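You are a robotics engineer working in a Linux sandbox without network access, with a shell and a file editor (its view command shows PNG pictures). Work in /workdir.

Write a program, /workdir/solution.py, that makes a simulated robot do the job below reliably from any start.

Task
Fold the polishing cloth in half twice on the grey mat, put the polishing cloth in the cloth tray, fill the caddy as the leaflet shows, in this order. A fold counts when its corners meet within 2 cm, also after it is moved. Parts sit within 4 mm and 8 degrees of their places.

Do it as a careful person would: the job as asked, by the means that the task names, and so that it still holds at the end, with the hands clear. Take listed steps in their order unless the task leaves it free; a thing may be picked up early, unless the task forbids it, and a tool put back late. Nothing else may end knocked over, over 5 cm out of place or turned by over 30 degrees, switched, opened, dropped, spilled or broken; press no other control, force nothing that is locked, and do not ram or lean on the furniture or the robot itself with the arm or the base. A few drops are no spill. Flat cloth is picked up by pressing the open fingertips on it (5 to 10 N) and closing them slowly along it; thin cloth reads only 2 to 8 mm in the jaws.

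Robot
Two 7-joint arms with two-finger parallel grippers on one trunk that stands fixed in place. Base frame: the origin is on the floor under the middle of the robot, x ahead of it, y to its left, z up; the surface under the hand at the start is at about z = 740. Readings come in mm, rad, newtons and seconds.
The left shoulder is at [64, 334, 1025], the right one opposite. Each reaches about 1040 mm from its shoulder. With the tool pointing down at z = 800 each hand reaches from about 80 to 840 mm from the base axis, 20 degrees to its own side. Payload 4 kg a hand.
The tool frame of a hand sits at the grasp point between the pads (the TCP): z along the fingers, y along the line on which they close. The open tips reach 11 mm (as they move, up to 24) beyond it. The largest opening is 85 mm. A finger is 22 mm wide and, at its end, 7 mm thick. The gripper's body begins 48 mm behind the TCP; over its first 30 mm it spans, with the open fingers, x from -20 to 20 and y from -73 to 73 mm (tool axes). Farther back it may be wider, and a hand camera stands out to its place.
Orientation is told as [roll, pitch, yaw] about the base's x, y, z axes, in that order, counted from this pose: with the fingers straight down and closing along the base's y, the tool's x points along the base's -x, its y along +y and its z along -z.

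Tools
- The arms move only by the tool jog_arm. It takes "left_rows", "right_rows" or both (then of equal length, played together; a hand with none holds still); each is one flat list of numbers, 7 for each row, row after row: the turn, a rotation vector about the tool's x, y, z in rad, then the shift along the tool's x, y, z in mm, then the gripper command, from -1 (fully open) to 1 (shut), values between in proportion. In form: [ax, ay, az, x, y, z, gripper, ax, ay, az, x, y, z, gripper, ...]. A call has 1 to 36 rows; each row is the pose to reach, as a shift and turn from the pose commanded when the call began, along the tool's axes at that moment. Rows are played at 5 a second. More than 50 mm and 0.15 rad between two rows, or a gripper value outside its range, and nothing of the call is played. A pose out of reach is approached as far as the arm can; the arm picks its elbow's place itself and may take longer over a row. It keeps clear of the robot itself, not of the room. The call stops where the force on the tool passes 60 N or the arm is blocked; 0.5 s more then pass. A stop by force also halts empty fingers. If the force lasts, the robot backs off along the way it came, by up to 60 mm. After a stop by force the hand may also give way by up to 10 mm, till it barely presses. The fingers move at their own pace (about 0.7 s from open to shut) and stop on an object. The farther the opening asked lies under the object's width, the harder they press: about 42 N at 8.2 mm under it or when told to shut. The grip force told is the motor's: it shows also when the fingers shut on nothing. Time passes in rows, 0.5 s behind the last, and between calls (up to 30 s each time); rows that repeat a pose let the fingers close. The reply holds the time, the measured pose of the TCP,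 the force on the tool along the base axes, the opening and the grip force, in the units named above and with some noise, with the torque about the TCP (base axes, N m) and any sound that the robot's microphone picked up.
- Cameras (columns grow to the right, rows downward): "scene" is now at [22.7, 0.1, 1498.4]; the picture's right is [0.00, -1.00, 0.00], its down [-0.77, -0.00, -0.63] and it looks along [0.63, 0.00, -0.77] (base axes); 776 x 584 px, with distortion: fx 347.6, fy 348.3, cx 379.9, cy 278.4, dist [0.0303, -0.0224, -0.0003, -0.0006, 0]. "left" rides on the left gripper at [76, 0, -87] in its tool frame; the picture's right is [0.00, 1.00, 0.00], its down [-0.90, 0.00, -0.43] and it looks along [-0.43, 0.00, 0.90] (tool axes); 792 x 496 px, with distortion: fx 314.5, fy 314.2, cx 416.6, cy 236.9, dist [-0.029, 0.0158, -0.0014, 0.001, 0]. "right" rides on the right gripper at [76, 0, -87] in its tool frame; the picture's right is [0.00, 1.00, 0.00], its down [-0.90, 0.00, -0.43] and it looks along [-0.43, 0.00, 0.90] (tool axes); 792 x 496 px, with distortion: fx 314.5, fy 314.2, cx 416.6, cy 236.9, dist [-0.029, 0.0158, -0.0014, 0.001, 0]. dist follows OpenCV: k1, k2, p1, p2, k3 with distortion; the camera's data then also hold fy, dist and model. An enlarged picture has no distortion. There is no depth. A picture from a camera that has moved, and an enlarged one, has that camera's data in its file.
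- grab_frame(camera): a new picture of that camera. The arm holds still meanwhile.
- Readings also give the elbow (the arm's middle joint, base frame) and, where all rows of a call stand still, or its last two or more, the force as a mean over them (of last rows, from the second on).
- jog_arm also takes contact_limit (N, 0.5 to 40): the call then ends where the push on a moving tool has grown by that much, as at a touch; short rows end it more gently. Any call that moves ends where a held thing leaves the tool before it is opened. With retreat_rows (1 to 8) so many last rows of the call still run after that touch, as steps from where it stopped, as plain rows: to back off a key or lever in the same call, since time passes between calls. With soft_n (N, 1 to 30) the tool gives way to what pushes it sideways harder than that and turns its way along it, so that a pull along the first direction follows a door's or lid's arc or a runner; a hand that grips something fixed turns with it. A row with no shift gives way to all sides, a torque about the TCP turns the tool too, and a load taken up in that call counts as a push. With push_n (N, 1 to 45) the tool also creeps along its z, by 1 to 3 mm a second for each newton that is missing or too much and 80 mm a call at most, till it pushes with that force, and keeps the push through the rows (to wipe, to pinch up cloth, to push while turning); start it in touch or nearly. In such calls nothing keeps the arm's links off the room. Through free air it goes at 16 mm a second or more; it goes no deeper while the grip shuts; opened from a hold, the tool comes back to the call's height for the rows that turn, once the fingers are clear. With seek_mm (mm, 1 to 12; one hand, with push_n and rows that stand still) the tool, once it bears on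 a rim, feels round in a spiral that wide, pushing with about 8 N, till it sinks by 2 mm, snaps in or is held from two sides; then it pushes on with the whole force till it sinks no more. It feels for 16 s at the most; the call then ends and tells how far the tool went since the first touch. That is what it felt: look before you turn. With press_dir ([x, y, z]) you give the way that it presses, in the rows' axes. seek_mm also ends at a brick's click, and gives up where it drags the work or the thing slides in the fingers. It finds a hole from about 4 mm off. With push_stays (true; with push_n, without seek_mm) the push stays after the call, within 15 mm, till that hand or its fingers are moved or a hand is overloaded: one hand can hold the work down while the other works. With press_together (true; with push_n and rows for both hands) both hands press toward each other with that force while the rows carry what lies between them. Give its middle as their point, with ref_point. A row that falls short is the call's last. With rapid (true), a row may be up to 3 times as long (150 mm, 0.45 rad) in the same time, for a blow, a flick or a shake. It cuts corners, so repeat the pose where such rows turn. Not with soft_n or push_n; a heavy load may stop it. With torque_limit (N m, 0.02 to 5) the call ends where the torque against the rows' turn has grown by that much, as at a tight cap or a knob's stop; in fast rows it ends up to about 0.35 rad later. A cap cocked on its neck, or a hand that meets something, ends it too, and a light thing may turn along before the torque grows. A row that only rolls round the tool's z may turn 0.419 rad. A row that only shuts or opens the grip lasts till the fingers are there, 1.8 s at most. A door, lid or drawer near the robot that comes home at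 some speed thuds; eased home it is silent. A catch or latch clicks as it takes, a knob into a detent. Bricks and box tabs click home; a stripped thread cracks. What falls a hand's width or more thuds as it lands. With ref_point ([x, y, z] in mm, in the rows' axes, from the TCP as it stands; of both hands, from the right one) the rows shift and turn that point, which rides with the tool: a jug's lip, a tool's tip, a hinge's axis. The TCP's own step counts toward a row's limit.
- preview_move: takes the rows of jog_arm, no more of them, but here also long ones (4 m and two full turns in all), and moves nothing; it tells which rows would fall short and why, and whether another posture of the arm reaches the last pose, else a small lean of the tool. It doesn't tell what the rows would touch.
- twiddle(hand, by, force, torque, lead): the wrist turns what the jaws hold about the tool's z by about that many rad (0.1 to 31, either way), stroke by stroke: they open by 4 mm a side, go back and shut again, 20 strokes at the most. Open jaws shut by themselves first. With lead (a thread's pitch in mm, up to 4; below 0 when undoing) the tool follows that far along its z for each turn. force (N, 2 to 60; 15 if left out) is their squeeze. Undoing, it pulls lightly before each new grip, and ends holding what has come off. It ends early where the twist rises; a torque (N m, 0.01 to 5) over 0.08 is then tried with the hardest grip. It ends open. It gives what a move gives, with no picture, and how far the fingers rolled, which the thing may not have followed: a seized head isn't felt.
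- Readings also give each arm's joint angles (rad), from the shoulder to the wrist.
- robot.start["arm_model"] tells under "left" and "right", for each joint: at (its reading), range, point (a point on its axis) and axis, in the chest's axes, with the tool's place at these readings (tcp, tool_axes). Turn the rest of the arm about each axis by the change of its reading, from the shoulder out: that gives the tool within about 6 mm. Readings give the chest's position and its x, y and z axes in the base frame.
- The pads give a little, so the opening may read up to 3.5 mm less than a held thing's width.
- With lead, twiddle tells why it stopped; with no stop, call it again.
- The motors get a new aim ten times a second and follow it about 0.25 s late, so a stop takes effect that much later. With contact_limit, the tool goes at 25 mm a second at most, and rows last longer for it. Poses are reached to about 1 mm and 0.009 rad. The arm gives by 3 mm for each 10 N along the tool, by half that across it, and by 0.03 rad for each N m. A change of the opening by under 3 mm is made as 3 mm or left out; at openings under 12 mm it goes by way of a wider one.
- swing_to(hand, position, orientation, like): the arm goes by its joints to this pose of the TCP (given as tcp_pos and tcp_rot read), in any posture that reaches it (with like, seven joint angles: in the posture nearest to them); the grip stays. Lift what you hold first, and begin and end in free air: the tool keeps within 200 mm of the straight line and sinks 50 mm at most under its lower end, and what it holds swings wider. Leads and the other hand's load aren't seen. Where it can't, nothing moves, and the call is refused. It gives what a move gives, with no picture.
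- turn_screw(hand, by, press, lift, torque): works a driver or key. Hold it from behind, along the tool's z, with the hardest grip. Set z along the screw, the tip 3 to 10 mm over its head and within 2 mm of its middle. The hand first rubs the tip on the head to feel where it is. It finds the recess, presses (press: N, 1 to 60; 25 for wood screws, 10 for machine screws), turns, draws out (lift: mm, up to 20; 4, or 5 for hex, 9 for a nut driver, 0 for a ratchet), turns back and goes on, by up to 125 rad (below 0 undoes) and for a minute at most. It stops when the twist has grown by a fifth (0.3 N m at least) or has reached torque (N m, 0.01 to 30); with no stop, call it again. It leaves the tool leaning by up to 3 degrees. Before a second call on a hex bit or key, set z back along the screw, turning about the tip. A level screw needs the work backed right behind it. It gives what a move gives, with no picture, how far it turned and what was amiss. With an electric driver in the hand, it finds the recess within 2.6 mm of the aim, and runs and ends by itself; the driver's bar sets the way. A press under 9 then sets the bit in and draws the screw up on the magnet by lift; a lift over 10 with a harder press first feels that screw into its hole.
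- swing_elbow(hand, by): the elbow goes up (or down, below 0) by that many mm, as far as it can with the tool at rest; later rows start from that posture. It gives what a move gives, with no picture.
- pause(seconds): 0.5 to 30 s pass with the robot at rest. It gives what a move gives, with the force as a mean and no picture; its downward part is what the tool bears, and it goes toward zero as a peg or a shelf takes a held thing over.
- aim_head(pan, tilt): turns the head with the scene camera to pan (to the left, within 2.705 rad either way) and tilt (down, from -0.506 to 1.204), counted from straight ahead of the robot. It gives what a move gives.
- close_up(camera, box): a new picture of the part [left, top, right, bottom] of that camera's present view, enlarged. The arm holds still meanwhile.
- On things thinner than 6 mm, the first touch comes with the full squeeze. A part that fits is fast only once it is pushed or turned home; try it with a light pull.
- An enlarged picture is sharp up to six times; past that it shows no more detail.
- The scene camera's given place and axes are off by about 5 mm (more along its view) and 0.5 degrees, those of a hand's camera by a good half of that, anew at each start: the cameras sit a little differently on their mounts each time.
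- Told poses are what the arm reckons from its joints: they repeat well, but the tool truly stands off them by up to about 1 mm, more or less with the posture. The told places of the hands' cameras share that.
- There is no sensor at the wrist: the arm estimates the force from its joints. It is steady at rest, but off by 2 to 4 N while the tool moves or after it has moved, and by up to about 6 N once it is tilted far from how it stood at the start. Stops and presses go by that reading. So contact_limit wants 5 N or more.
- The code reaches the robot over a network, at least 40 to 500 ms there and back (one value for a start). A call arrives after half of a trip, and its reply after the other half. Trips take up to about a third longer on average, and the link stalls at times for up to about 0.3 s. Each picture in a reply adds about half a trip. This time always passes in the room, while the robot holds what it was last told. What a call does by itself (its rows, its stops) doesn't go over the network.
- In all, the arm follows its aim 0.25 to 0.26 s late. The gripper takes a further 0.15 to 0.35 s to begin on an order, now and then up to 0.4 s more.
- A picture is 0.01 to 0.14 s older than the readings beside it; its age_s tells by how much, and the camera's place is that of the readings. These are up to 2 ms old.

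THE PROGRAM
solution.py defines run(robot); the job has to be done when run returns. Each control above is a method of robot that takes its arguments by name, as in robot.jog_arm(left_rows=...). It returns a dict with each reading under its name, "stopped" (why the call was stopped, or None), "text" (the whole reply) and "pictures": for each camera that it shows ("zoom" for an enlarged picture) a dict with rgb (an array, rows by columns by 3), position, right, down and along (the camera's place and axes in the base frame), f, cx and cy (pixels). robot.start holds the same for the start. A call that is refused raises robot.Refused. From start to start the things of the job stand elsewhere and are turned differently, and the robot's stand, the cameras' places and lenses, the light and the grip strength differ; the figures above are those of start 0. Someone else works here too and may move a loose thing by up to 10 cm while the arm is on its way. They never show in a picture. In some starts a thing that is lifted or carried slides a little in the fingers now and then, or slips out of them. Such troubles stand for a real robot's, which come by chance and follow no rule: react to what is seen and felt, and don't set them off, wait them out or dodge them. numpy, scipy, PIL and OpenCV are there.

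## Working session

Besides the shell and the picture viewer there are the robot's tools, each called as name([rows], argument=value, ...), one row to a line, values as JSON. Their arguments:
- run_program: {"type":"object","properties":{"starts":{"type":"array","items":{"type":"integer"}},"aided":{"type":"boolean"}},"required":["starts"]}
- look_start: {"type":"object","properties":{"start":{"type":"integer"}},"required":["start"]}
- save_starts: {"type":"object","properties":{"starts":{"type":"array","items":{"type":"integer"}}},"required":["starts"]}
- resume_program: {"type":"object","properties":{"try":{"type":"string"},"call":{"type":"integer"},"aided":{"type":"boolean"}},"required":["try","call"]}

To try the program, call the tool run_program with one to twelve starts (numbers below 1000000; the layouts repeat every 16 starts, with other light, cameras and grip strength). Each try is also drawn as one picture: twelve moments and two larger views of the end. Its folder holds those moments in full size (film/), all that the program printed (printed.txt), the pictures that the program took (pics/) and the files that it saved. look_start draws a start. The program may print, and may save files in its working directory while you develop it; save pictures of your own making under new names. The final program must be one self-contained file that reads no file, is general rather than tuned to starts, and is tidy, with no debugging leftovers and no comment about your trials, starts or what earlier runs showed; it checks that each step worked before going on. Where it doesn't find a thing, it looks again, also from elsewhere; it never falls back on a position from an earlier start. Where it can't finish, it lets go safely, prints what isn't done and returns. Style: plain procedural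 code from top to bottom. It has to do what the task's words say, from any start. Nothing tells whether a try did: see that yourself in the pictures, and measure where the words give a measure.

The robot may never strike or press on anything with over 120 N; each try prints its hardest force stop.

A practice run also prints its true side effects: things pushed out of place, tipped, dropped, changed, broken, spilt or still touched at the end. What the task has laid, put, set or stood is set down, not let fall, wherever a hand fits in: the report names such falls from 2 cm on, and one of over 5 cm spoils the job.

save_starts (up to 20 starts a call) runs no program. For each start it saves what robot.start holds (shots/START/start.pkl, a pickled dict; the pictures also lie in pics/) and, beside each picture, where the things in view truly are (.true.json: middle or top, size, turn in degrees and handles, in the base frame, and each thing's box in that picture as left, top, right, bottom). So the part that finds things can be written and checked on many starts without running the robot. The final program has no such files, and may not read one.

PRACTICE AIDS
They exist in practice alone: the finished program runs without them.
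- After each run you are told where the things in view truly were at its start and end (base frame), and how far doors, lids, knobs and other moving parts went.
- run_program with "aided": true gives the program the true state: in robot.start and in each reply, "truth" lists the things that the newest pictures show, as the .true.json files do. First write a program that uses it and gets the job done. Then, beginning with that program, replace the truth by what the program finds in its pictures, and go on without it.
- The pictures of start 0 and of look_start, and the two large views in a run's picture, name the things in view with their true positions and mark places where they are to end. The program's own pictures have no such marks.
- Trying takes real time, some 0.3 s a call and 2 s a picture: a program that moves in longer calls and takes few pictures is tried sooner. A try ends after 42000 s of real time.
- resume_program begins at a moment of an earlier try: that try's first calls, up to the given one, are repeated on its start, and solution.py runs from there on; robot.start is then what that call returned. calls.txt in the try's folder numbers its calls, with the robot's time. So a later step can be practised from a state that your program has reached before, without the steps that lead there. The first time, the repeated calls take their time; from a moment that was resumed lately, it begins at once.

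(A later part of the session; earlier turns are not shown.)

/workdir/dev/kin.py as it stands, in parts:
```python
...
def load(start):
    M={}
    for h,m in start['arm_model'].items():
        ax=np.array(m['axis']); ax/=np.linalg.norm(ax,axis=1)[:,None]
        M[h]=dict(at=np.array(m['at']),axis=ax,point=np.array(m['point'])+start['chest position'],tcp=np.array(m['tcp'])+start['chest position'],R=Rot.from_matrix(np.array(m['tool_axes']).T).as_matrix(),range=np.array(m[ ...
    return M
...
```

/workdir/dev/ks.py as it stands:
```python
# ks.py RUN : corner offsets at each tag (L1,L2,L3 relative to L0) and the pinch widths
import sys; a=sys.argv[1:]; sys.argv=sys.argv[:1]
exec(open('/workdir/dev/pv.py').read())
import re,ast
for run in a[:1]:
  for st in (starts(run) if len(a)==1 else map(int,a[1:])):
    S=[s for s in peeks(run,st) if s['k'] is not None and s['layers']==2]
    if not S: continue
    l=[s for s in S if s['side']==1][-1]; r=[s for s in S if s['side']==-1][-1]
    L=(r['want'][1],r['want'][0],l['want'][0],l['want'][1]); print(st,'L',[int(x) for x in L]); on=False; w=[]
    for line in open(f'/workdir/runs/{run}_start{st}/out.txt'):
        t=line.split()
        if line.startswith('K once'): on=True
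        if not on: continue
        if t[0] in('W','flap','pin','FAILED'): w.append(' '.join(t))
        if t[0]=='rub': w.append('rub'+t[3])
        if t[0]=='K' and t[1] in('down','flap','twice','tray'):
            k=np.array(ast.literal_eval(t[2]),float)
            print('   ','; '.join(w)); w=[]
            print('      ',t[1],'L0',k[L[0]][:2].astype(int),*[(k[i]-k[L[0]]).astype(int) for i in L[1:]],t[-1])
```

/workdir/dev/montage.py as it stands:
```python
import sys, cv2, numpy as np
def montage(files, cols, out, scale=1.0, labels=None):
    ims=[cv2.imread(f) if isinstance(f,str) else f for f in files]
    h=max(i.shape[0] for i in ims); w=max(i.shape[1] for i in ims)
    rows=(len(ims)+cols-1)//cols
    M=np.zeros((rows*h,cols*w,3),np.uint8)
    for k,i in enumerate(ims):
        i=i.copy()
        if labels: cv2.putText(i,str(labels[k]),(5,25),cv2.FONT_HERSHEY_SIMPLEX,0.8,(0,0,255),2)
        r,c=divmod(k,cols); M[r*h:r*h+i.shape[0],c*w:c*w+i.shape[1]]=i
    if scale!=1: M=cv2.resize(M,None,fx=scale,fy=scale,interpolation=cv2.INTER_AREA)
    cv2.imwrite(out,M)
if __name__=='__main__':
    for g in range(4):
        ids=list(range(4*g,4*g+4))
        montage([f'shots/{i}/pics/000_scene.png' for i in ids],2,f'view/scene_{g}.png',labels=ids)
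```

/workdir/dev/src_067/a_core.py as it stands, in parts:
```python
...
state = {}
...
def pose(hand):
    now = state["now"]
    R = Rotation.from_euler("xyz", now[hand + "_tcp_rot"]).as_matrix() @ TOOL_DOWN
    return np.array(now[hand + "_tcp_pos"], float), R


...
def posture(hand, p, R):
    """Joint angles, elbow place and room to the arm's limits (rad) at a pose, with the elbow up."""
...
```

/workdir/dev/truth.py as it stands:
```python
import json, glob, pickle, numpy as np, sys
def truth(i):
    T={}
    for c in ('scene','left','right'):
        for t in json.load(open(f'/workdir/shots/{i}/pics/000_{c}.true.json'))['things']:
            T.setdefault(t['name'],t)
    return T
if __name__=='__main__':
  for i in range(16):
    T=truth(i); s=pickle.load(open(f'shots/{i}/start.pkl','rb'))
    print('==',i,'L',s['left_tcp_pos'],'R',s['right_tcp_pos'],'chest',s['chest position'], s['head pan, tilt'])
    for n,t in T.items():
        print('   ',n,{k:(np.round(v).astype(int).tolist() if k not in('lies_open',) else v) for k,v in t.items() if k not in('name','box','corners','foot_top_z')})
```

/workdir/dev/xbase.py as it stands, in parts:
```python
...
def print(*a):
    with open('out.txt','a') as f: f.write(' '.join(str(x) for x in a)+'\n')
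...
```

```bash
cd /workdir; sed -i "s/        t=line.split()/        t=line.split() or ['']/" dev/ks.py; python3 dev/ks.py 067 | cut -c1-150 | tail -n +8 | awk '{printf "%s%s", $0, (/^       |^14/ ? "\n" : " >> ")}' | sed 's/  */ /g'; for s in 1410 1414; do grep -A8 '^behind' runs/067_start$s/out.txt | cut -c1-260; grep ^origin runs/067_start$s/out.txt; done
```

```text
1410 L [2, 1, 0, 3]
1412 L [2, 1, 0, 3]
 W 2 6.70; W 2 4.50; W 4.50 3.90 >> down L0 [ -7 -169] [3 8 6] [18 64 50] [24 66 39] 83.20
 flap 314 >> flap L0 [ -8 -169] [2 7 5] [ 6 -2 14] [41 75 18] 87.30
 pin [-0.9, 2.1, 3.7]; flap 0 >> flap L0 [ -8 -171] [0 3 7] [ 2 -8 5] [ 9 3 35] 36.30
 rub[-0.16,4.89,0]; pin [-2.9, 2.8, 5.3]; rub[-6.27,-0.21,0] >> twice L0 [ -8 -171] [0 1 5] [ 2 -8 3] [-1 -6 22] 22.80
 W 4 8.10 >> tray L0 [ 83 258] [1 5 6] [ 3 -3 6] [ 1 10 21] 23.30
1413 L [2, 1, 0, 3]
 W 2 12.40; W 2 4.80; W 12.40 4.40 >> down L0 [ -17 -168] [ 3 -4 6] [ 2 41 28] [22 59 41] 75.10
 flap 7 >> flap L0 [ -17 -168] [ 3 -4 6] [ 5 39 22] [12 24 28] 45.90
 pin [-0.6, -1.3, 6.6]; flap 0 >> flap L0 [ -17 -168] [ 2 -4 7] [-2 11 5] [ 5 10 8] 15.70
 pin [-0.9, 0.3, 4.3]; rub[-6,-18,0]; rub[1,-33,-0]; rub[1,-30,0] >> twice L0 [ -17 -170] [ 4 -10 7] [-2 -7 7] [ 0 -3 13] 13.30
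 W 4 13.20 >> tray L0 [ 84 253] [ 5 -7 7] [2 2 6] [ 5 3 12] 13.30
1414 L [1, 0, 3, 2]
1415 L [2, 1, 0, 3]
 W 2 8.40; W 2 3.10; W 4.30 2.80 >> down L0 [ -4 -161] [2 7 7] [ 8 57 55] [32 78 46] 96.00
 flap 43 >> flap L0 [ -4 -161] [2 7 6] [0 1 7] [23 80 5] 83.40
 pin [1.9, 0.3, 7.2]; flap 0 >> flap L0 [ -5 -163] [-1 1 4] [-1 -5 5] [ 0 -14 7] 15.70
 rub[1,7,0] >> twice L0 [ -5 -163] [-1 0 4] [-1 -6 5] [ -1 -13 6] 14.40
 W 4 6.50 >> tray L0 [ 45 254] [3 4 5] [2 0 7] [ 2 3 10] 10.60
1416 L [2, 1, 0, 3]
 W 2 11.20; W 2 6.50; W 3.10 4.80 >> down L0 [ -26 -159] [ 6 -3 5] [14 46 45] [20 65 37] 77.40
 flap 5 >> flap L0 [ -26 -159] [ 5 -3 6] [ 2 3 14] [ 0 13 20] 23.90
 pin [-0.1, 1.6, 10.4]; flap 0 >> flap L0 [ -26 -160] [ 2 -3 7] [ 1 -4 9] [-3 -1 12] 12.40
 >> twice L0 [ -26 -160] [ 2 -3 7] [ 1 -4 9] [-3 -1 12] 12.40
 W 4 6.80 >> tray L0 [ 26 251] [ 3 -4 6] [ 3 -8 10] [ 0 -6 16] 17.10
1417 L [2, 1, 0, 3]
 W 2 12.10; W 2 12.40; W 11.50 3.10 >> down L0 [ 14 -159] [4 4 9] [ 8 59 24] [11 81 12] 82.60
 flap 120 >> flap L0 [ 15 -159] [3 4 8] [ 0 14 23] [21 81 4] 83.80
 pin [-0.6, 2.4, 6.1]; flap 0 >> flap L0 [ 14 -159] [6 7 2] [ 3 -1 18] [ 3 -4 24] 24.80
 pin [0.2, 2.0, 5.6]; rub[-8,-8,0] >> twice L0 [ 14 -159] [6 6 2] [ 1 -4 16] [-2 -4 18] 20.50
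 W 4 5.60 >> tray L0 [ 49 260] [7 2 7] [ 8 -7 22] [ 4 5 19] 24.40
1419 L [2, 1, 0, 3]
 W 2 7.50; W 2 4.80; W 4.80 4.00 >> down L0 [ -3 -170] [5 7 7] [ 7 53 37] [ 9 64 32] 72.10
 flap 0 >> flap L0 [ -3 -170] [5 7 6] [ 3 5 21] [ 2 7 25] 26.00
 pin [-0.9, -1.6, 5.2]; flap 0 >> flap L0 [ -3 -170] [6 7 2] [-2 -2 14] [-5 -2 19] 22.20
 pin [-0.3, 1.1, 6.3]; rub[0.2,-6.55,0] >> twice L0 [ -3 -170] [7 8 2] [-3 -2 11] [-6 -3 16] 22.00
 W 4 11.50; rub[-2,-14,0] >> tray L0 [ 98 238] [8 7 2] [ 1 -4 11] [-5 1 15] 19.30
1420 L [0, 3, 2, 1]
 W 2 4.80; W 2 3.30; W 3.50 3.30 >> down L0 [ -15 -147] [ 3 -3 0] [12 1 44] [35 59 37] 79.00
 flap 3 >> flap L0 [ -16 -148] [ 1 -4 0] [-18 -11 6] [15 -9 23] 37.20
 pin [-1.1, 0.3, 7.4]; flap 0 >> flap L0 [ -16 -148] [ 0 -5 0] [-18 -18 6] [ -1 -28 13] 30.90
 rub[0,17,0] >> twice L0 [ -16 -148] [ 0 -6 0] [-20 -14 5] [ -9 -13 13] 24.90
 W 4 5.90; rub[-0,9,0]; rub[-13,-0,0] >> tray L0 [ 82 269] [-2 -3 1] [-22 0 5] [-18 3 12] 22.60
1421 L [2, 1, 0, 3]
 W 2 6.70; W 2 4.00; W 4.80 3.50 >> down L0 [ 6 -161] [ 0 11 6] [13 45 55] [27 62 49] 83.50
 flap 0 >> flap L0 [ 6 -161] [ 0 11 5] [ 1 3 14] [ 8 4 25] 26.60
 pin [0.3, -0.2, 7.2]; flap 0 >> flap L0 [ 6 -161] [-2 7 6] [0 0 6] [ 0 -4 14] 14.60
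 >> twice L0 [ 6 -161] [-2 7 6] [0 0 6] [ 0 -4 14] 14.60
 W 4 6.10 >> tray L0 [ 79 260] [-1 7 7] [2 1 7] [ 0 8 13] 15.30
1423 L [2, 1, 0, 3]
 W 2 5.50; W 2 3.20; W 4.00 3.20 >> down L0 [ 1 -170] [2 9 8] [31 51 32] [20 54 37] 68.40
 flap 8 >> flap L0 [ 0 -170] [3 9 9] [14 0 14] [13 12 28] 33.10
 pin [-0.9, 1.6, 3.3]; flap 0 >> flap L0 [ 0 -172] [ 5 3 11] [ 16 -12 3] [ 31 -36 13] 49.30
 rub[-2,33,0]; pin [-2.1, 0.8, 5.0]; rub[-24,-1,0] >> twice L0 [ -2 -169] [0 2 7] [ 2 19 6] [ 4 -4 14] 24.40
 W 4 3.20 >> tray L0 [ 72 272] [3 4 8] [ 6 17 7] [ 9 -1 17] 20.80
behind 0.00 [[-34,33,6],[-112,-216,-26],[-116,-231,-37],[-34,28,7]]
#204 [391 2337] jog_a carry<fold_again<fold_cloth |l [538.0,-34.1,848.6] F[1,0,-1] w3.2 e[398,300,1274] j1.11 |r [455.9,-51.1,848.1] F[-1,0,-1] w3.6 e[330,-418,1335] j0.39 
FAILED fold_cloth the right elbow would come too near the wall
origin [395,-24,740] 300.46
behind 0.00 [[-74,-245,-28],[-78,-246,-37],[-48,24,6],[-39,14,5]]
#148 [283 1787] jog_a carry<fold_again<fold_cloth |l [517.5,13.6,841.5] F[-1,-2,1] w9.3 e[377,314,1301] j0.96 |r [441.9,-16.4,844.5] F[-2,1,-2] w2.9 e[328,-361,1348] j0.49 
#149 [284 1797] jog_a carry<fold_again<fold_cloth |l [514.4,-1.8,847.5] F[-3,-2,0] w9.3 e[369,298,1308] j0.97 |r [441.0,-32.8,849.0] F[-1,0,-3] w2.9 e[344,-427,1320] j0.45 
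FAILED fold_cloth the right elbow would come too near the wall
origin [395,-23,740] 298.03
```

```bash
cd /workdir; cat > /tmp/j.py <<'EOF'
import sys; sys.argv=sys.argv[:1]
exec(open('/workdir/dev/dl.py').read())
import pickle
for st in (1410,1414,1415,1416,1417,1421):
    Ls=load('067',st); n=[e['n'] for e in Ls if 'left_behind' in e['who']][0]; print(st)
    for e in Ls:
        if n-2<=e['n']<=n+9 and 'right_tcp_pos' in e['r'] and ('right_rows' in e['kw'] or e['kw'].get('hand')=='right'):
            r=e['r']; state['now']=r; p,R=pose('right'); print('  ',e['n'],e['name'][:7],np.round(p),np.round(r['right_joint angles'],2),np.round(r['right_elbow']),'ideal',np.round(posture('right',p,R)[0][4:],2),np.round(posture('right',p,R)[1]))
EOF
python3 /tmp/j.py
```

```text
1410
   201 jog_arm [482.  73. 767.] [ 1.18  1.    0.64  1.38 -0.48  0.89 -0.7 ] [ 202.   -4. 1250.] ideal [ 0.22  0.84 -1.2 ] [ 282.  -79. 1278.]
   202 jog_arm [476.  46. 801.] [ 1.11  0.83  0.59  1.6  -0.57  0.74 -0.52] [ 203.  -53. 1307.] ideal [ 0.1   0.65 -1.05] [ 271. -128. 1327.]
   204 jog_arm [456. -51. 848.] [-0.29  0.75 -0.76  2.14 -1.21  0.13  0.75] [ 330. -418. 1335.] ideal [-1.57  0.6   0.98] [ 288. -274. 1374.]
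1414
   145 jog_arm [447.  92. 766.] [ 1.08  0.91  0.3   1.43 -0.11  0.79 -0.88] [ 222.  -38. 1281.] ideal [ 0.23  0.8  -1.13] [ 261.  -69. 1285.]
   146 jog_arm [447.  66. 802.] [ 0.95  0.76  0.21  1.62 -0.17  0.64 -0.74] [ 233.  -98. 1330.] ideal [ 0.08  0.64 -0.94] [ 256. -120. 1332.]
   148 jog_arm [442. -16. 844.] [-0.09  0.7  -0.66  2.04 -0.51  0.21  0.04] [ 328. -361. 1348.] ideal [-1.29  0.53  0.72] [ 276. -246. 1376.]
   149 jog_arm [441. -33. 849.] [-0.3   0.8  -0.84  2.08 -0.5   0.18  0.15] [ 344. -427. 1320.] ideal [-1.41  0.65  0.93] [ 292. -267. 1370.]
1415
   141 jog_arm [448.  83. 767.] [ 1.06  0.88  0.28  1.49 -0.08  0.72 -0.77] [ 223.  -47. 1290.] ideal [ 0.24  0.74 -1.02] [ 259.  -77. 1294.]
   142 jog_arm [449.  59. 802.] [ 0.9   0.74  0.17  1.64 -0.15  0.61 -0.61] [ 241. -110. 1334.] ideal [ 0.05  0.61 -0.79] [ 258. -127. 1335.]
   144 jog_arm [451. -21. 844.] [-0.08  0.72 -0.61  1.96 -0.51  0.35  0.16] [ 333. -359. 1344.] ideal [-1.12  0.63  0.68] [ 291. -251. 1368.]
   145 swing_e [451. -21. 844.] [ 0.11  0.65 -0.32  1.97 -0.9   0.48  0.51] [ 312. -308. 1361.] ideal [-1.12  0.62  0.68] [ 290. -250. 1368.]
   146 jog_arm [451. -36. 849.] [-0.06  0.7  -0.42  1.99 -0.96  0.52  0.67] [ 328. -353. 1349.] ideal [-1.22  0.74  0.86] [ 307. -273. 1361.]
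   147 swing_e [451. -36. 849.] [ 0.01  0.68 -0.31  1.99 -1.05  0.58  0.74] [ 322. -332. 1354.] ideal [-1.22  0.74  0.86] [ 307. -272. 1361.]
   148 jog_arm [451. -57. 841.] [-0.13  0.75 -0.36  2.01 -1.1   0.63  0.91] [ 343. -373. 1333.] ideal [-1.28  0.84  1.03] [ 333. -296. 1344.]
   149 swing_e [451. -58. 841.] [-0.05  0.73 -0.24  2.01 -1.17  0.7   0.96] [ 339. -349. 1339.] ideal [-1.28  0.85  1.03] [ 333. -297. 1344.]
   150 jog_arm [451. -80. 832.] [-0.17  0.82 -0.26  2.   -1.18  0.79  1.09] [ 361. -386. 1314.] ideal [-1.29  0.96  1.16] [ 360. -326. 1320.]
   151 swing_e [452. -80. 833.] [-0.04  0.79 -0.09  2.01 -1.25  0.9   1.14] [ 359. -348. 1320.] ideal [-1.29  0.95  1.16] [ 359. -325. 1321.]
   152 jog_arm [ 451. -138.  779.] [ 0.02  0.8   0.04  2.02 -1.17  0.78  1.1 ] [ 361. -329. 1319.] ideal [-1.15  0.75  1.09] [ 361. -331. 1319.]
1416
   134 jog_arm [416.  36. 766.] [ 1.21  0.84  0.5   1.7  -0.35  0.64 -0.6 ] [ 178.  -38. 1304.] ideal [ 0.27  0.63 -1.13] [ 248.  -96. 1319.]
   135 jog_arm [415.  11. 801.] [ 1.05  0.68  0.39  1.85 -0.41  0.54 -0.44] [ 198. -103. 1351.] ideal [ 0.08  0.5  -0.88] [ 241. -148. 1358.]
   137 jog_arm [411. -89. 848.] [-0.31  0.67 -0.59  2.19 -1.03  0.39  0.8 ] [ 305. -415. 1356.] ideal [-1.33  0.71  1.05] [ 287. -303. 1378.]
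   138 swing_e [411. -88. 848.] [-0.13  0.61 -0.34  2.19 -1.21  0.53  0.95] [ 296. -366. 1371.] ideal [-1.33  0.71  1.05] [ 287. -302. 1378.]
   139 jog_arm [ 410. -110.  840.] [-0.25  0.69 -0.33  2.21 -1.25  0.63  1.13] [ 317. -402. 1350.] ideal [-1.36  0.82  1.21] [ 316. -332. 1359.]
   140 jog_arm [ 410. -134.  832.] [-0.37  0.78 -0.32  2.2  -1.22  0.72  1.25] [ 333. -442. 1325.] ideal [-1.33  0.93  1.34] [ 343. -368. 1334.]
   141 swing_e [ 410. -134.  832.] [-0.28  0.76 -0.2   2.2  -1.26  0.8   1.29] [ 337. -417. 1330.] ideal [-1.33  0.93  1.34] [ 344. -368. 1334.]
   142 jog_arm [ 408. -154.  817.] [-0.33  0.81 -0.18  2.19 -1.23  0.81  1.34] [ 345. -432. 1317.] ideal [-1.3   0.93  1.39] [ 355. -387. 1321.]
   143 swing_e [ 408. -153.  817.] [-0.32  0.8  -0.18  2.19 -1.23  0.81  1.34] [ 345. -432. 1317.] ideal [-1.3   0.93  1.39] [ 354. -386. 1321.]
   144 jog_arm [ 406. -195.  779.] [-0.24  0.76 -0.1   2.2  -1.17  0.66  1.26] [ 340. -405. 1329.] ideal [-1.22  0.72  1.3 ] [ 345. -379. 1331.]
1417
   139 jog_arm [468.  84. 768.] [ 1.05  0.92  0.32  1.42 -0.14  0.78 -0.74] [ 231.  -42. 1279.] ideal [ 0.23  0.79 -1.01] [ 271.  -77. 1285.]
   140 jog_arm [470.  58. 801.] [ 0.9   0.77  0.22  1.58 -0.2   0.65 -0.58] [ 247. -103. 1325.] ideal [ 0.05  0.64 -0.79] [ 270. -127. 1327.]
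   142 jog_arm [468. -24. 844.] [-0.04  0.71 -0.53  1.93 -0.6   0.39  0.22] [ 332. -348. 1345.] ideal [-1.11  0.63  0.63] [ 297. -252. 1364.]
   143 swing_e [469. -24. 844.] [ 0.21  0.64 -0.16  1.94 -1.    0.55  0.56] [ 307. -283. 1362.] ideal [-1.11  0.62  0.63] [ 297. -252. 1364.]
   144 jog_arm [469. -40. 848.] [ 0.06  0.67 -0.23  1.96 -1.09  0.6   0.74] [ 321. -321. 1354.] ideal [-1.22  0.73  0.83] [ 310. -274. 1358.]
   145 swing_e [469. -40. 848.] [ 0.06  0.67 -0.23  1.96 -1.09  0.6   0.74] [ 322. -321. 1354.] ideal [-1.22  0.72  0.82] [ 310. -274. 1358.]
   146 jog_arm [469. -63. 840.] [-0.09  0.75 -0.28  1.98 -1.14  0.67  0.91] [ 343. -360. 1334.] ideal [-1.28  0.84  1.  ] [ 336. -300. 1341.]
   147 swing_e [469. -62. 840.] [ 0.04  0.73 -0.09  1.99 -1.24  0.78  0.97] [ 339. -323. 1340.] ideal [-1.28  0.84  1.  ] [ 336. -300. 1341.]
   148 jog_arm [ 467. -136.  788.] [-0.17  0.91 -0.08  1.97 -1.21  0.9   1.23] [ 386. -392. 1284.] ideal [-1.25  0.95  1.25] [ 389. -369. 1285.]
   149 swing_e [ 467. -135.  788.] [-0.17  0.91 -0.08  1.97 -1.21  0.9   1.23] [ 386. -392. 1284.] ideal [-1.25  0.95  1.25] [ 389. -368. 1285.]
   150 jog_arm [ 466. -149.  775.] [-0.2   0.94 -0.07  1.96 -1.2   0.91  1.26] [ 392. -402. 1273.] ideal [-1.24  0.95  1.28] [ 396. -380. 1274.]
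1421
   109 jog_arm [470. -14. 766.] [ 1.02  0.82  0.44  1.7  -0.29  0.6  -0.45] [ 228.  -69. 1309.] ideal [ 0.27  0.6  -0.93] [ 280. -127. 1320.]
   110 jog_arm [471. -40. 801.] [ 0.81  0.68  0.29  1.81 -0.36  0.54 -0.26] [ 248. -141. 1351.] ideal [ 0.01  0.51 -0.6 ] [ 273. -179. 1354.]
   112 jog_arm [ 471. -136.  848.] [-0.26  0.69 -0.35  1.98 -0.85  0.67  0.74] [ 315. -403. 1351.] ideal [-1.06  0.84  0.91] [ 315. -334. 1360.]
   113 swing_e [ 471. -135.  848.] [-0.15  0.66 -0.19  1.98 -0.95  0.75  0.83] [ 315. -373. 1357.] ideal [-1.06  0.84  0.91] [ 316. -334. 1359.]
   114 jog_arm [ 468. -238.  778.] [-0.3   0.83 -0.09  1.94 -0.87  0.8   1.02] [ 353. -427. 1311.] ideal [-0.94  0.84  1.06] [ 359. -404. 1312.]
   116 jog_arm [ 467. -236.  782.] [-0.3   0.82 -0.09  1.94 -0.87  0.8   1.01] [ 351. -426. 1313.] ideal [-0.94  0.85  1.06] [ 357. -402. 1315.]
   117 jog_arm [ 469. -289.  837.] [-0.06  0.57  0.15  1.93 -0.6   0.82  0.67] [ 288. -349. 1378.] ideal [-0.51  0.78  0.58] [ 285. -368. 1379.]
   118 jog_arm [ 423. -422.  930.] [ 0.05  0.3   0.38  1.93 -0.13  0.93  0.39] [ 186. -329. 1426.] ideal [0.   0.92 0.24] [ 178. -361. 1428.]
   120 jog_arm [ 470. -254.  834.] [ 0.38  0.55  0.29  1.92 -0.23  0.71  0.07] [ 266. -253. 1383.] ideal [-0.    0.69 -0.16] [ 273. -292. 1386.]
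```

```bash
cd /workdir; wc -l src/*.py; cat dev/build.sh; cat src/a_core.py
```

```text
   253 src/a_core.py
   112 src/c_camera.py
   186 src/d_things.py
   122 src/e_paths.py
   331 src/f_parts.py
   794 src/g_cloth.py
   141 src/x_run.py
    65 src/z_dev.py
  2004 total
#!/bin/bash
# dev/build.sh [experiment files]  -> solution.py with the spy;   dev/build.sh final -> clean solution.py
cd /workdir
if [ "$1" = final ]; then cat src/[a-y]_*.py | grep -v '#dbg$' > solution.py; else cat src/[a-y]_*.py "$@" src/z_dev.py > solution.py; fi
python3 -m py_compile solution.py && date
"""Fold the polishing cloth twice, lay it in the tray, then fill the cleaning caddy.

Lengths are in mm, angles in rad, places in the robot's base frame.
"""
import cv2
import numpy as np
from scipy import ndimage
from scipy.fft import irfft2, rfft2
from scipy.optimize import least_squares, minimize
from scipy.spatial.distance import cdist
from scipy.spatial.transform import Rotation

HANDS = ("left", "right")
SIDE = {"left": 1, "right": -1}
OTHER = {"left": "right", "right": "left"}
X, Y, Z = np.eye(3)
TOOL_DOWN = np.diag([-1.0, 1.0, -1.0])
TABLE = 740.0
OPEN = 85.0

SHOULDER = {"left": np.array([60.0, 332.0, 1025.0]), "right": np.array([60.0, -332.0, 1025.0])}
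UPPER_ARM, FOREARM, WRIST_TO_TCP = 421.0, 314.5, 309.5
JOINT_SIGN = {"left": np.array([-1, 1, 1, 1, 1, 1, 1]), "right": np.array([1, 1, -1, 1, -1, 1, -1])}
JOINT_LIMIT = np.array([3.054, 2.199, 3.054, 2.53, 3.054, 2.042, 3.054])

MAT = (690, 910)
TRAY = (230, 22)
LEAFLET = 420
CLOTH = 315
CADDY = (204, 58, 28)
COLOURS = {"teal": (187, 19, 0.17), "red": (9, 16, 0.55), "green": (135, 32, 0.2), "yellow": (48, 14, 0.38), "blue": (209, 13, 0.33)}
# In the leaflet's order. Shapes are rings (height, radius) from the foot up; a hole is (place along the caddy, diameter).
PARTS = {
    "cleaner bottle": {
        "colour": "teal", "width": 34, "squeeze": 28, "middle": 44, "grip": 72, "slope": 0, "label": True,
        "hole": (76, 35.6),
        "shape": [("colour", [(0, 17), (28, 17)]), ("unsure", [(28, 17), (68, 17)]), ("colour", [(68, 17), (76, 17), (82, 11)]),
                  ("white", [(82, 9.5), (97, 9.5), (112, 6.5)])]},
    "dust blower": {
        "colour": "red", "width": 50, "squeeze": 40, "middle": 57, "grip": 59, "slope": 0.2, "label": False,
        "hole": (18, 29.6),
        "shape": [("black", [(0, 14), (26, 14)]),
                  ("colour", [(26, 14), (33, 20), (44, 24), (57, 25), (70, 24.5), (81, 21), (89, 13)]),
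                  ("black", [(89, 9), (98, 4)]), ("black", [(98, 4), (128, 2)])]},
    "swab tube": {
        "colour": "green", "width": 24, "squeeze": 19, "middle": 42, "grip": 72, "slope": 0, "label": True,
        "hole": (-38, 24.6),
        "shape": [("colour", [(0, 11.5), (30, 11.5)]), ("white", [(30, 11.5), (61, 11.5)]), ("colour", [(61, 11.5), (68, 11.5)]),
                  ("colour", [(68, 12.5), (83, 12.5)])]},
    "lens brush": {
        "colour": "yellow", "width": 17, "squeeze": 9, "middle": 42, "grip": 64, "slope": 0, "label": False,
        "hole": (-84, 19),
        "shape": [("colour", [(0, 8.6), (84, 8.6)]), ("unsure", [(84, 6), (98, 6)]), ("black", [(98, 6), (115, 7.5), (125, 5)])]},
}
HOLE_DEPTH = 23

state = {}


class Failed(Exception):
    """A step did not work out."""


def need(condition, trouble):
    if not condition:
        raise Failed(trouble)


# ---------------------------------------------------------------- geometry

def vec(*values):
    return np.array(values, float)


def norm(v):
    return float(np.linalg.norm(v))


def unit(v):
    return np.asarray(v, float) / (norm(v) + 1e-12)


def level(p, z=0.0):
    return vec(p[0], p[1], z)


def heading(angle):
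    return vec(np.cos(angle), np.sin(angle), 0)


def bearing(v):
    return float(np.arctan2(v[1], v[0]))


def wrap(angle):
    return (angle + np.pi) % (2 * np.pi) - np.pi


def spin(axis, angle):
    return Rotation.from_rotvec(unit(axis) * angle).as_matrix()


def turn_between(first, second):
    return Rotation.from_matrix(second @ first.T).as_rotvec()


def upright(camera_side):
    """The tool straight down, with its camera on the given side."""
    x = unit(level(camera_side))
    return np.column_stack([x, np.cross(-Z, x), -Z])


def pointed(R, toward, angle):
    """The tool tipped so that its fingers point more toward a level direction."""
    return spin(np.cross(-Z, level(toward)), angle) @ R


def tip_length(gap):
    """How far the fingertips reach beyond the TCP at this opening."""
    return 24 - 57.15 + np.sqrt(57.15 ** 2 - (gap / 2 - 6.2) ** 2)


def tips_at(p, R, gap=0.0):
    """The waypoint that has the middle of the fingertips at p."""
    return p - tip_length(gap) * R[:, 2], R, gap


# ---------------------------------------------------------------- arms

def pose(hand):
    now = state["now"]
    R = Rotation.from_euler("xyz", now[hand + "_tcp_rot"]).as_matrix() @ TOOL_DOWN
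    return np.array(now[hand + "_tcp_pos"], float), R


def tips(hand):
    p, R = pose(hand)
    return p + tip_length(state["gap"][hand]) * R[:, 2]


def width(hand):
    return state["now"][hand + "_gripper_width"]


def joints(hand):
    return np.array(state["now"][hand + "_joint angles"])


def move(ways, step=40.0, hold=0, **options):
    """Play each hand's waypoints (place, rotation, opening; None keeps it) in straight lines.

    Returns whether the hands got there.
    """
    ways = {hand: way if isinstance(way, list) else [way] for hand, way in ways.items()}
    last = {hand: (*state["aim"][hand], state["gap"][hand]) for hand in ways}
    rows = {hand: [] for hand in ways}
    for goals in zip(*ways.values()):
        count, legs = 1, {}
        for hand, goal in zip(ways, goals):
            goal = (*goal, None, None)
            p, R, gap = (old if new is None else new for old, new in zip(last[hand], goal))
            turn = Rotation.from_matrix(last[hand][1].T @ R).as_rotvec()
            count = max(count, int(np.ceil(max(norm(p - last[hand][0]) / step, norm(turn) / 0.145))))
            legs[hand] = (*last[hand][:2], p - last[hand][0], turn, gap)
            last[hand] = (p, R, gap)
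        for hand, (p, R, shift, turn, gap) in legs.items():
            rows[hand] += [(p + shift * k, R @ Rotation.from_rotvec(turn * k).as_matrix(), gap)
                           for k in np.arange(1, count + 1) / count]
    rows = {hand: played + played[-1:] * hold for hand, played in rows.items()}
    while rows[hand]:
        count = safe_rows(rows.get("right", []), 92)
        if count == 0:
            raise_elbow()
            count = safe_rows(rows["right"], 92) or min(safe_rows(rows["right"], 62), 4)
            need(count, "the right elbow would come too near the wall")
        lists = {}
        for hand in ways:
            p0, R0 = state["aim"][hand]
            lists[hand + "_rows"] = [
                float(number) for p, R, gap in rows[hand][:count]
                for number in (*Rotation.from_matrix(R0.T @ R).as_rotvec(), *R0.T @ (p - p0), 1 - 2 * gap / OPEN)]
        state["now"] = now = state["robot"].jog_arm(**lists, **options)
        arrived = not now["stopped"] and "out of reach" not in now["text"]
        for hand in ways:
            p, R, state["gap"][hand] = rows[hand][:count][-1]
            state["aim"][hand] = (p, R) if arrived and "push_n" not in options else pose(hand)
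            del rows[hand][:count]
        if not arrived:
            return False
    return True


def arm_at(hand, angles):
    """The tool's place and rotation, the joints' places and their axes at these joint angles."""
    model, R, shift, points, axes = state["arms"][hand], np.eye(3), state["now"]["chest position"], [], []
    for at, point, axis, angle in zip(model["at"], model["point"], model["axis"], angles):
        points.append(R @ point + shift)
        axes.append(R @ axis)
        turn = spin(axes[-1], angle - at)
        R, shift = turn @ R, turn @ (shift - points[-1]) + points[-1]
    return R @ model["tcp"] + shift, R @ np.transpose(model["tool_axes"]), np.array(points), np.array(axes)


def elbow_strayed(hand):
    """How far the elbow is from its highest place."""
    return norm(state["now"][hand + "_elbow"] - posture(hand, *state["aim"][hand])[1])


def raise_elbow():
    """Bring the right elbow back up and away from the wall, with the hand staying where it is."""
    if elbow_strayed("right") > 25:
        if pose("right")[0][2] > 930 and "right" not in state["pinching"]:
            swing("right", *state["aim"]["right"])
        elif joints("right")[5] > 0.25:
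            state["now"] = state["robot"].swing_elbow(hand="right", by=150)


def safe_rows(rows, margin):
    """How many of these rows the right arm can play, by the least joint motion, before its elbow nears the wall."""
    angles, wall = joints("right"), state.get("wall", -490)
    first = arm_at("right", angles)[2][3, 1]
    for count, (p, R, _) in enumerate(rows[:36]):
        for _ in range(3):
            at, turned, points, axes = arm_at("right", angles)
            slopes = np.hstack([np.cross(axes, at - points) / 1000, axes]).T
            angles = angles + np.linalg.lstsq(slopes, np.append((p - at) / 1000, turn_between(turned, R)), rcond=0.01)[0]
        if points[3, 1] < min(np.clip(posture("right", p, R)[1][1] - 20, wall + 62, wall + margin), max(first - 2, wall + 56)):
            return count
    return 36


def swing(hand, p, R):
    """Go by the joints to a pose in free air, ending with the elbow up."""
    rot = Rotation.from_matrix(R @ TOOL_DOWN).as_euler("xyz")
    state["now"] = now = state["robot"].swing_to(hand=hand, position=[float(v) for v in p], orientation=list(map(float, rot)),
                                                 like=[float(v) for v in posture(hand, p, R)[0]])
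    state["aim"][hand] = pose(hand)
    need(not now["stopped"], f"the {hand} arm was stopped on its way")


def posture(hand, p, R):
    """Joint angles, elbow place and room to the arm's limits (rad) at a pose, with the elbow up."""
    wrist, shoulder = p - WRIST_TO_TCP * R[:, 2], SHOULDER[hand]
    span, line = norm(wrist - shoulder), unit(wrist - shoulder)
    hinge = unit(np.cross(Z, line))
    along = min((UPPER_ARM ** 2 - FOREARM ** 2 + span ** 2) / (2 * span), UPPER_ARM)
    upper = along * line + np.sqrt(UPPER_ARM ** 2 - along ** 2) * np.cross(line, hinge)
    fore = unit(wrist - shoulder - upper)
    M = np.array([np.cross(hinge, fore), hinge, fore]) @ R @ np.diag([-1.0, -1.0, 1.0])
    angles = vec(bearing(line), np.arctan2(upper @ unit(level(line)), upper[2]), 0, np.arccos(np.clip(fore @ unit(upper), -1, 1)),
                 np.arctan2(M[1, 2], M[0, 2]), np.arccos(np.clip(M[2, 2], -1, 1)), np.arctan2(M[2, 1], -M[2, 0]))
    room = min(*(JOINT_LIMIT - np.abs(angles)), angles[3] - 0.1, angles[5] - 0.2)
    return angles * JOINT_SIGN[hand], shoulder + upper, room
```

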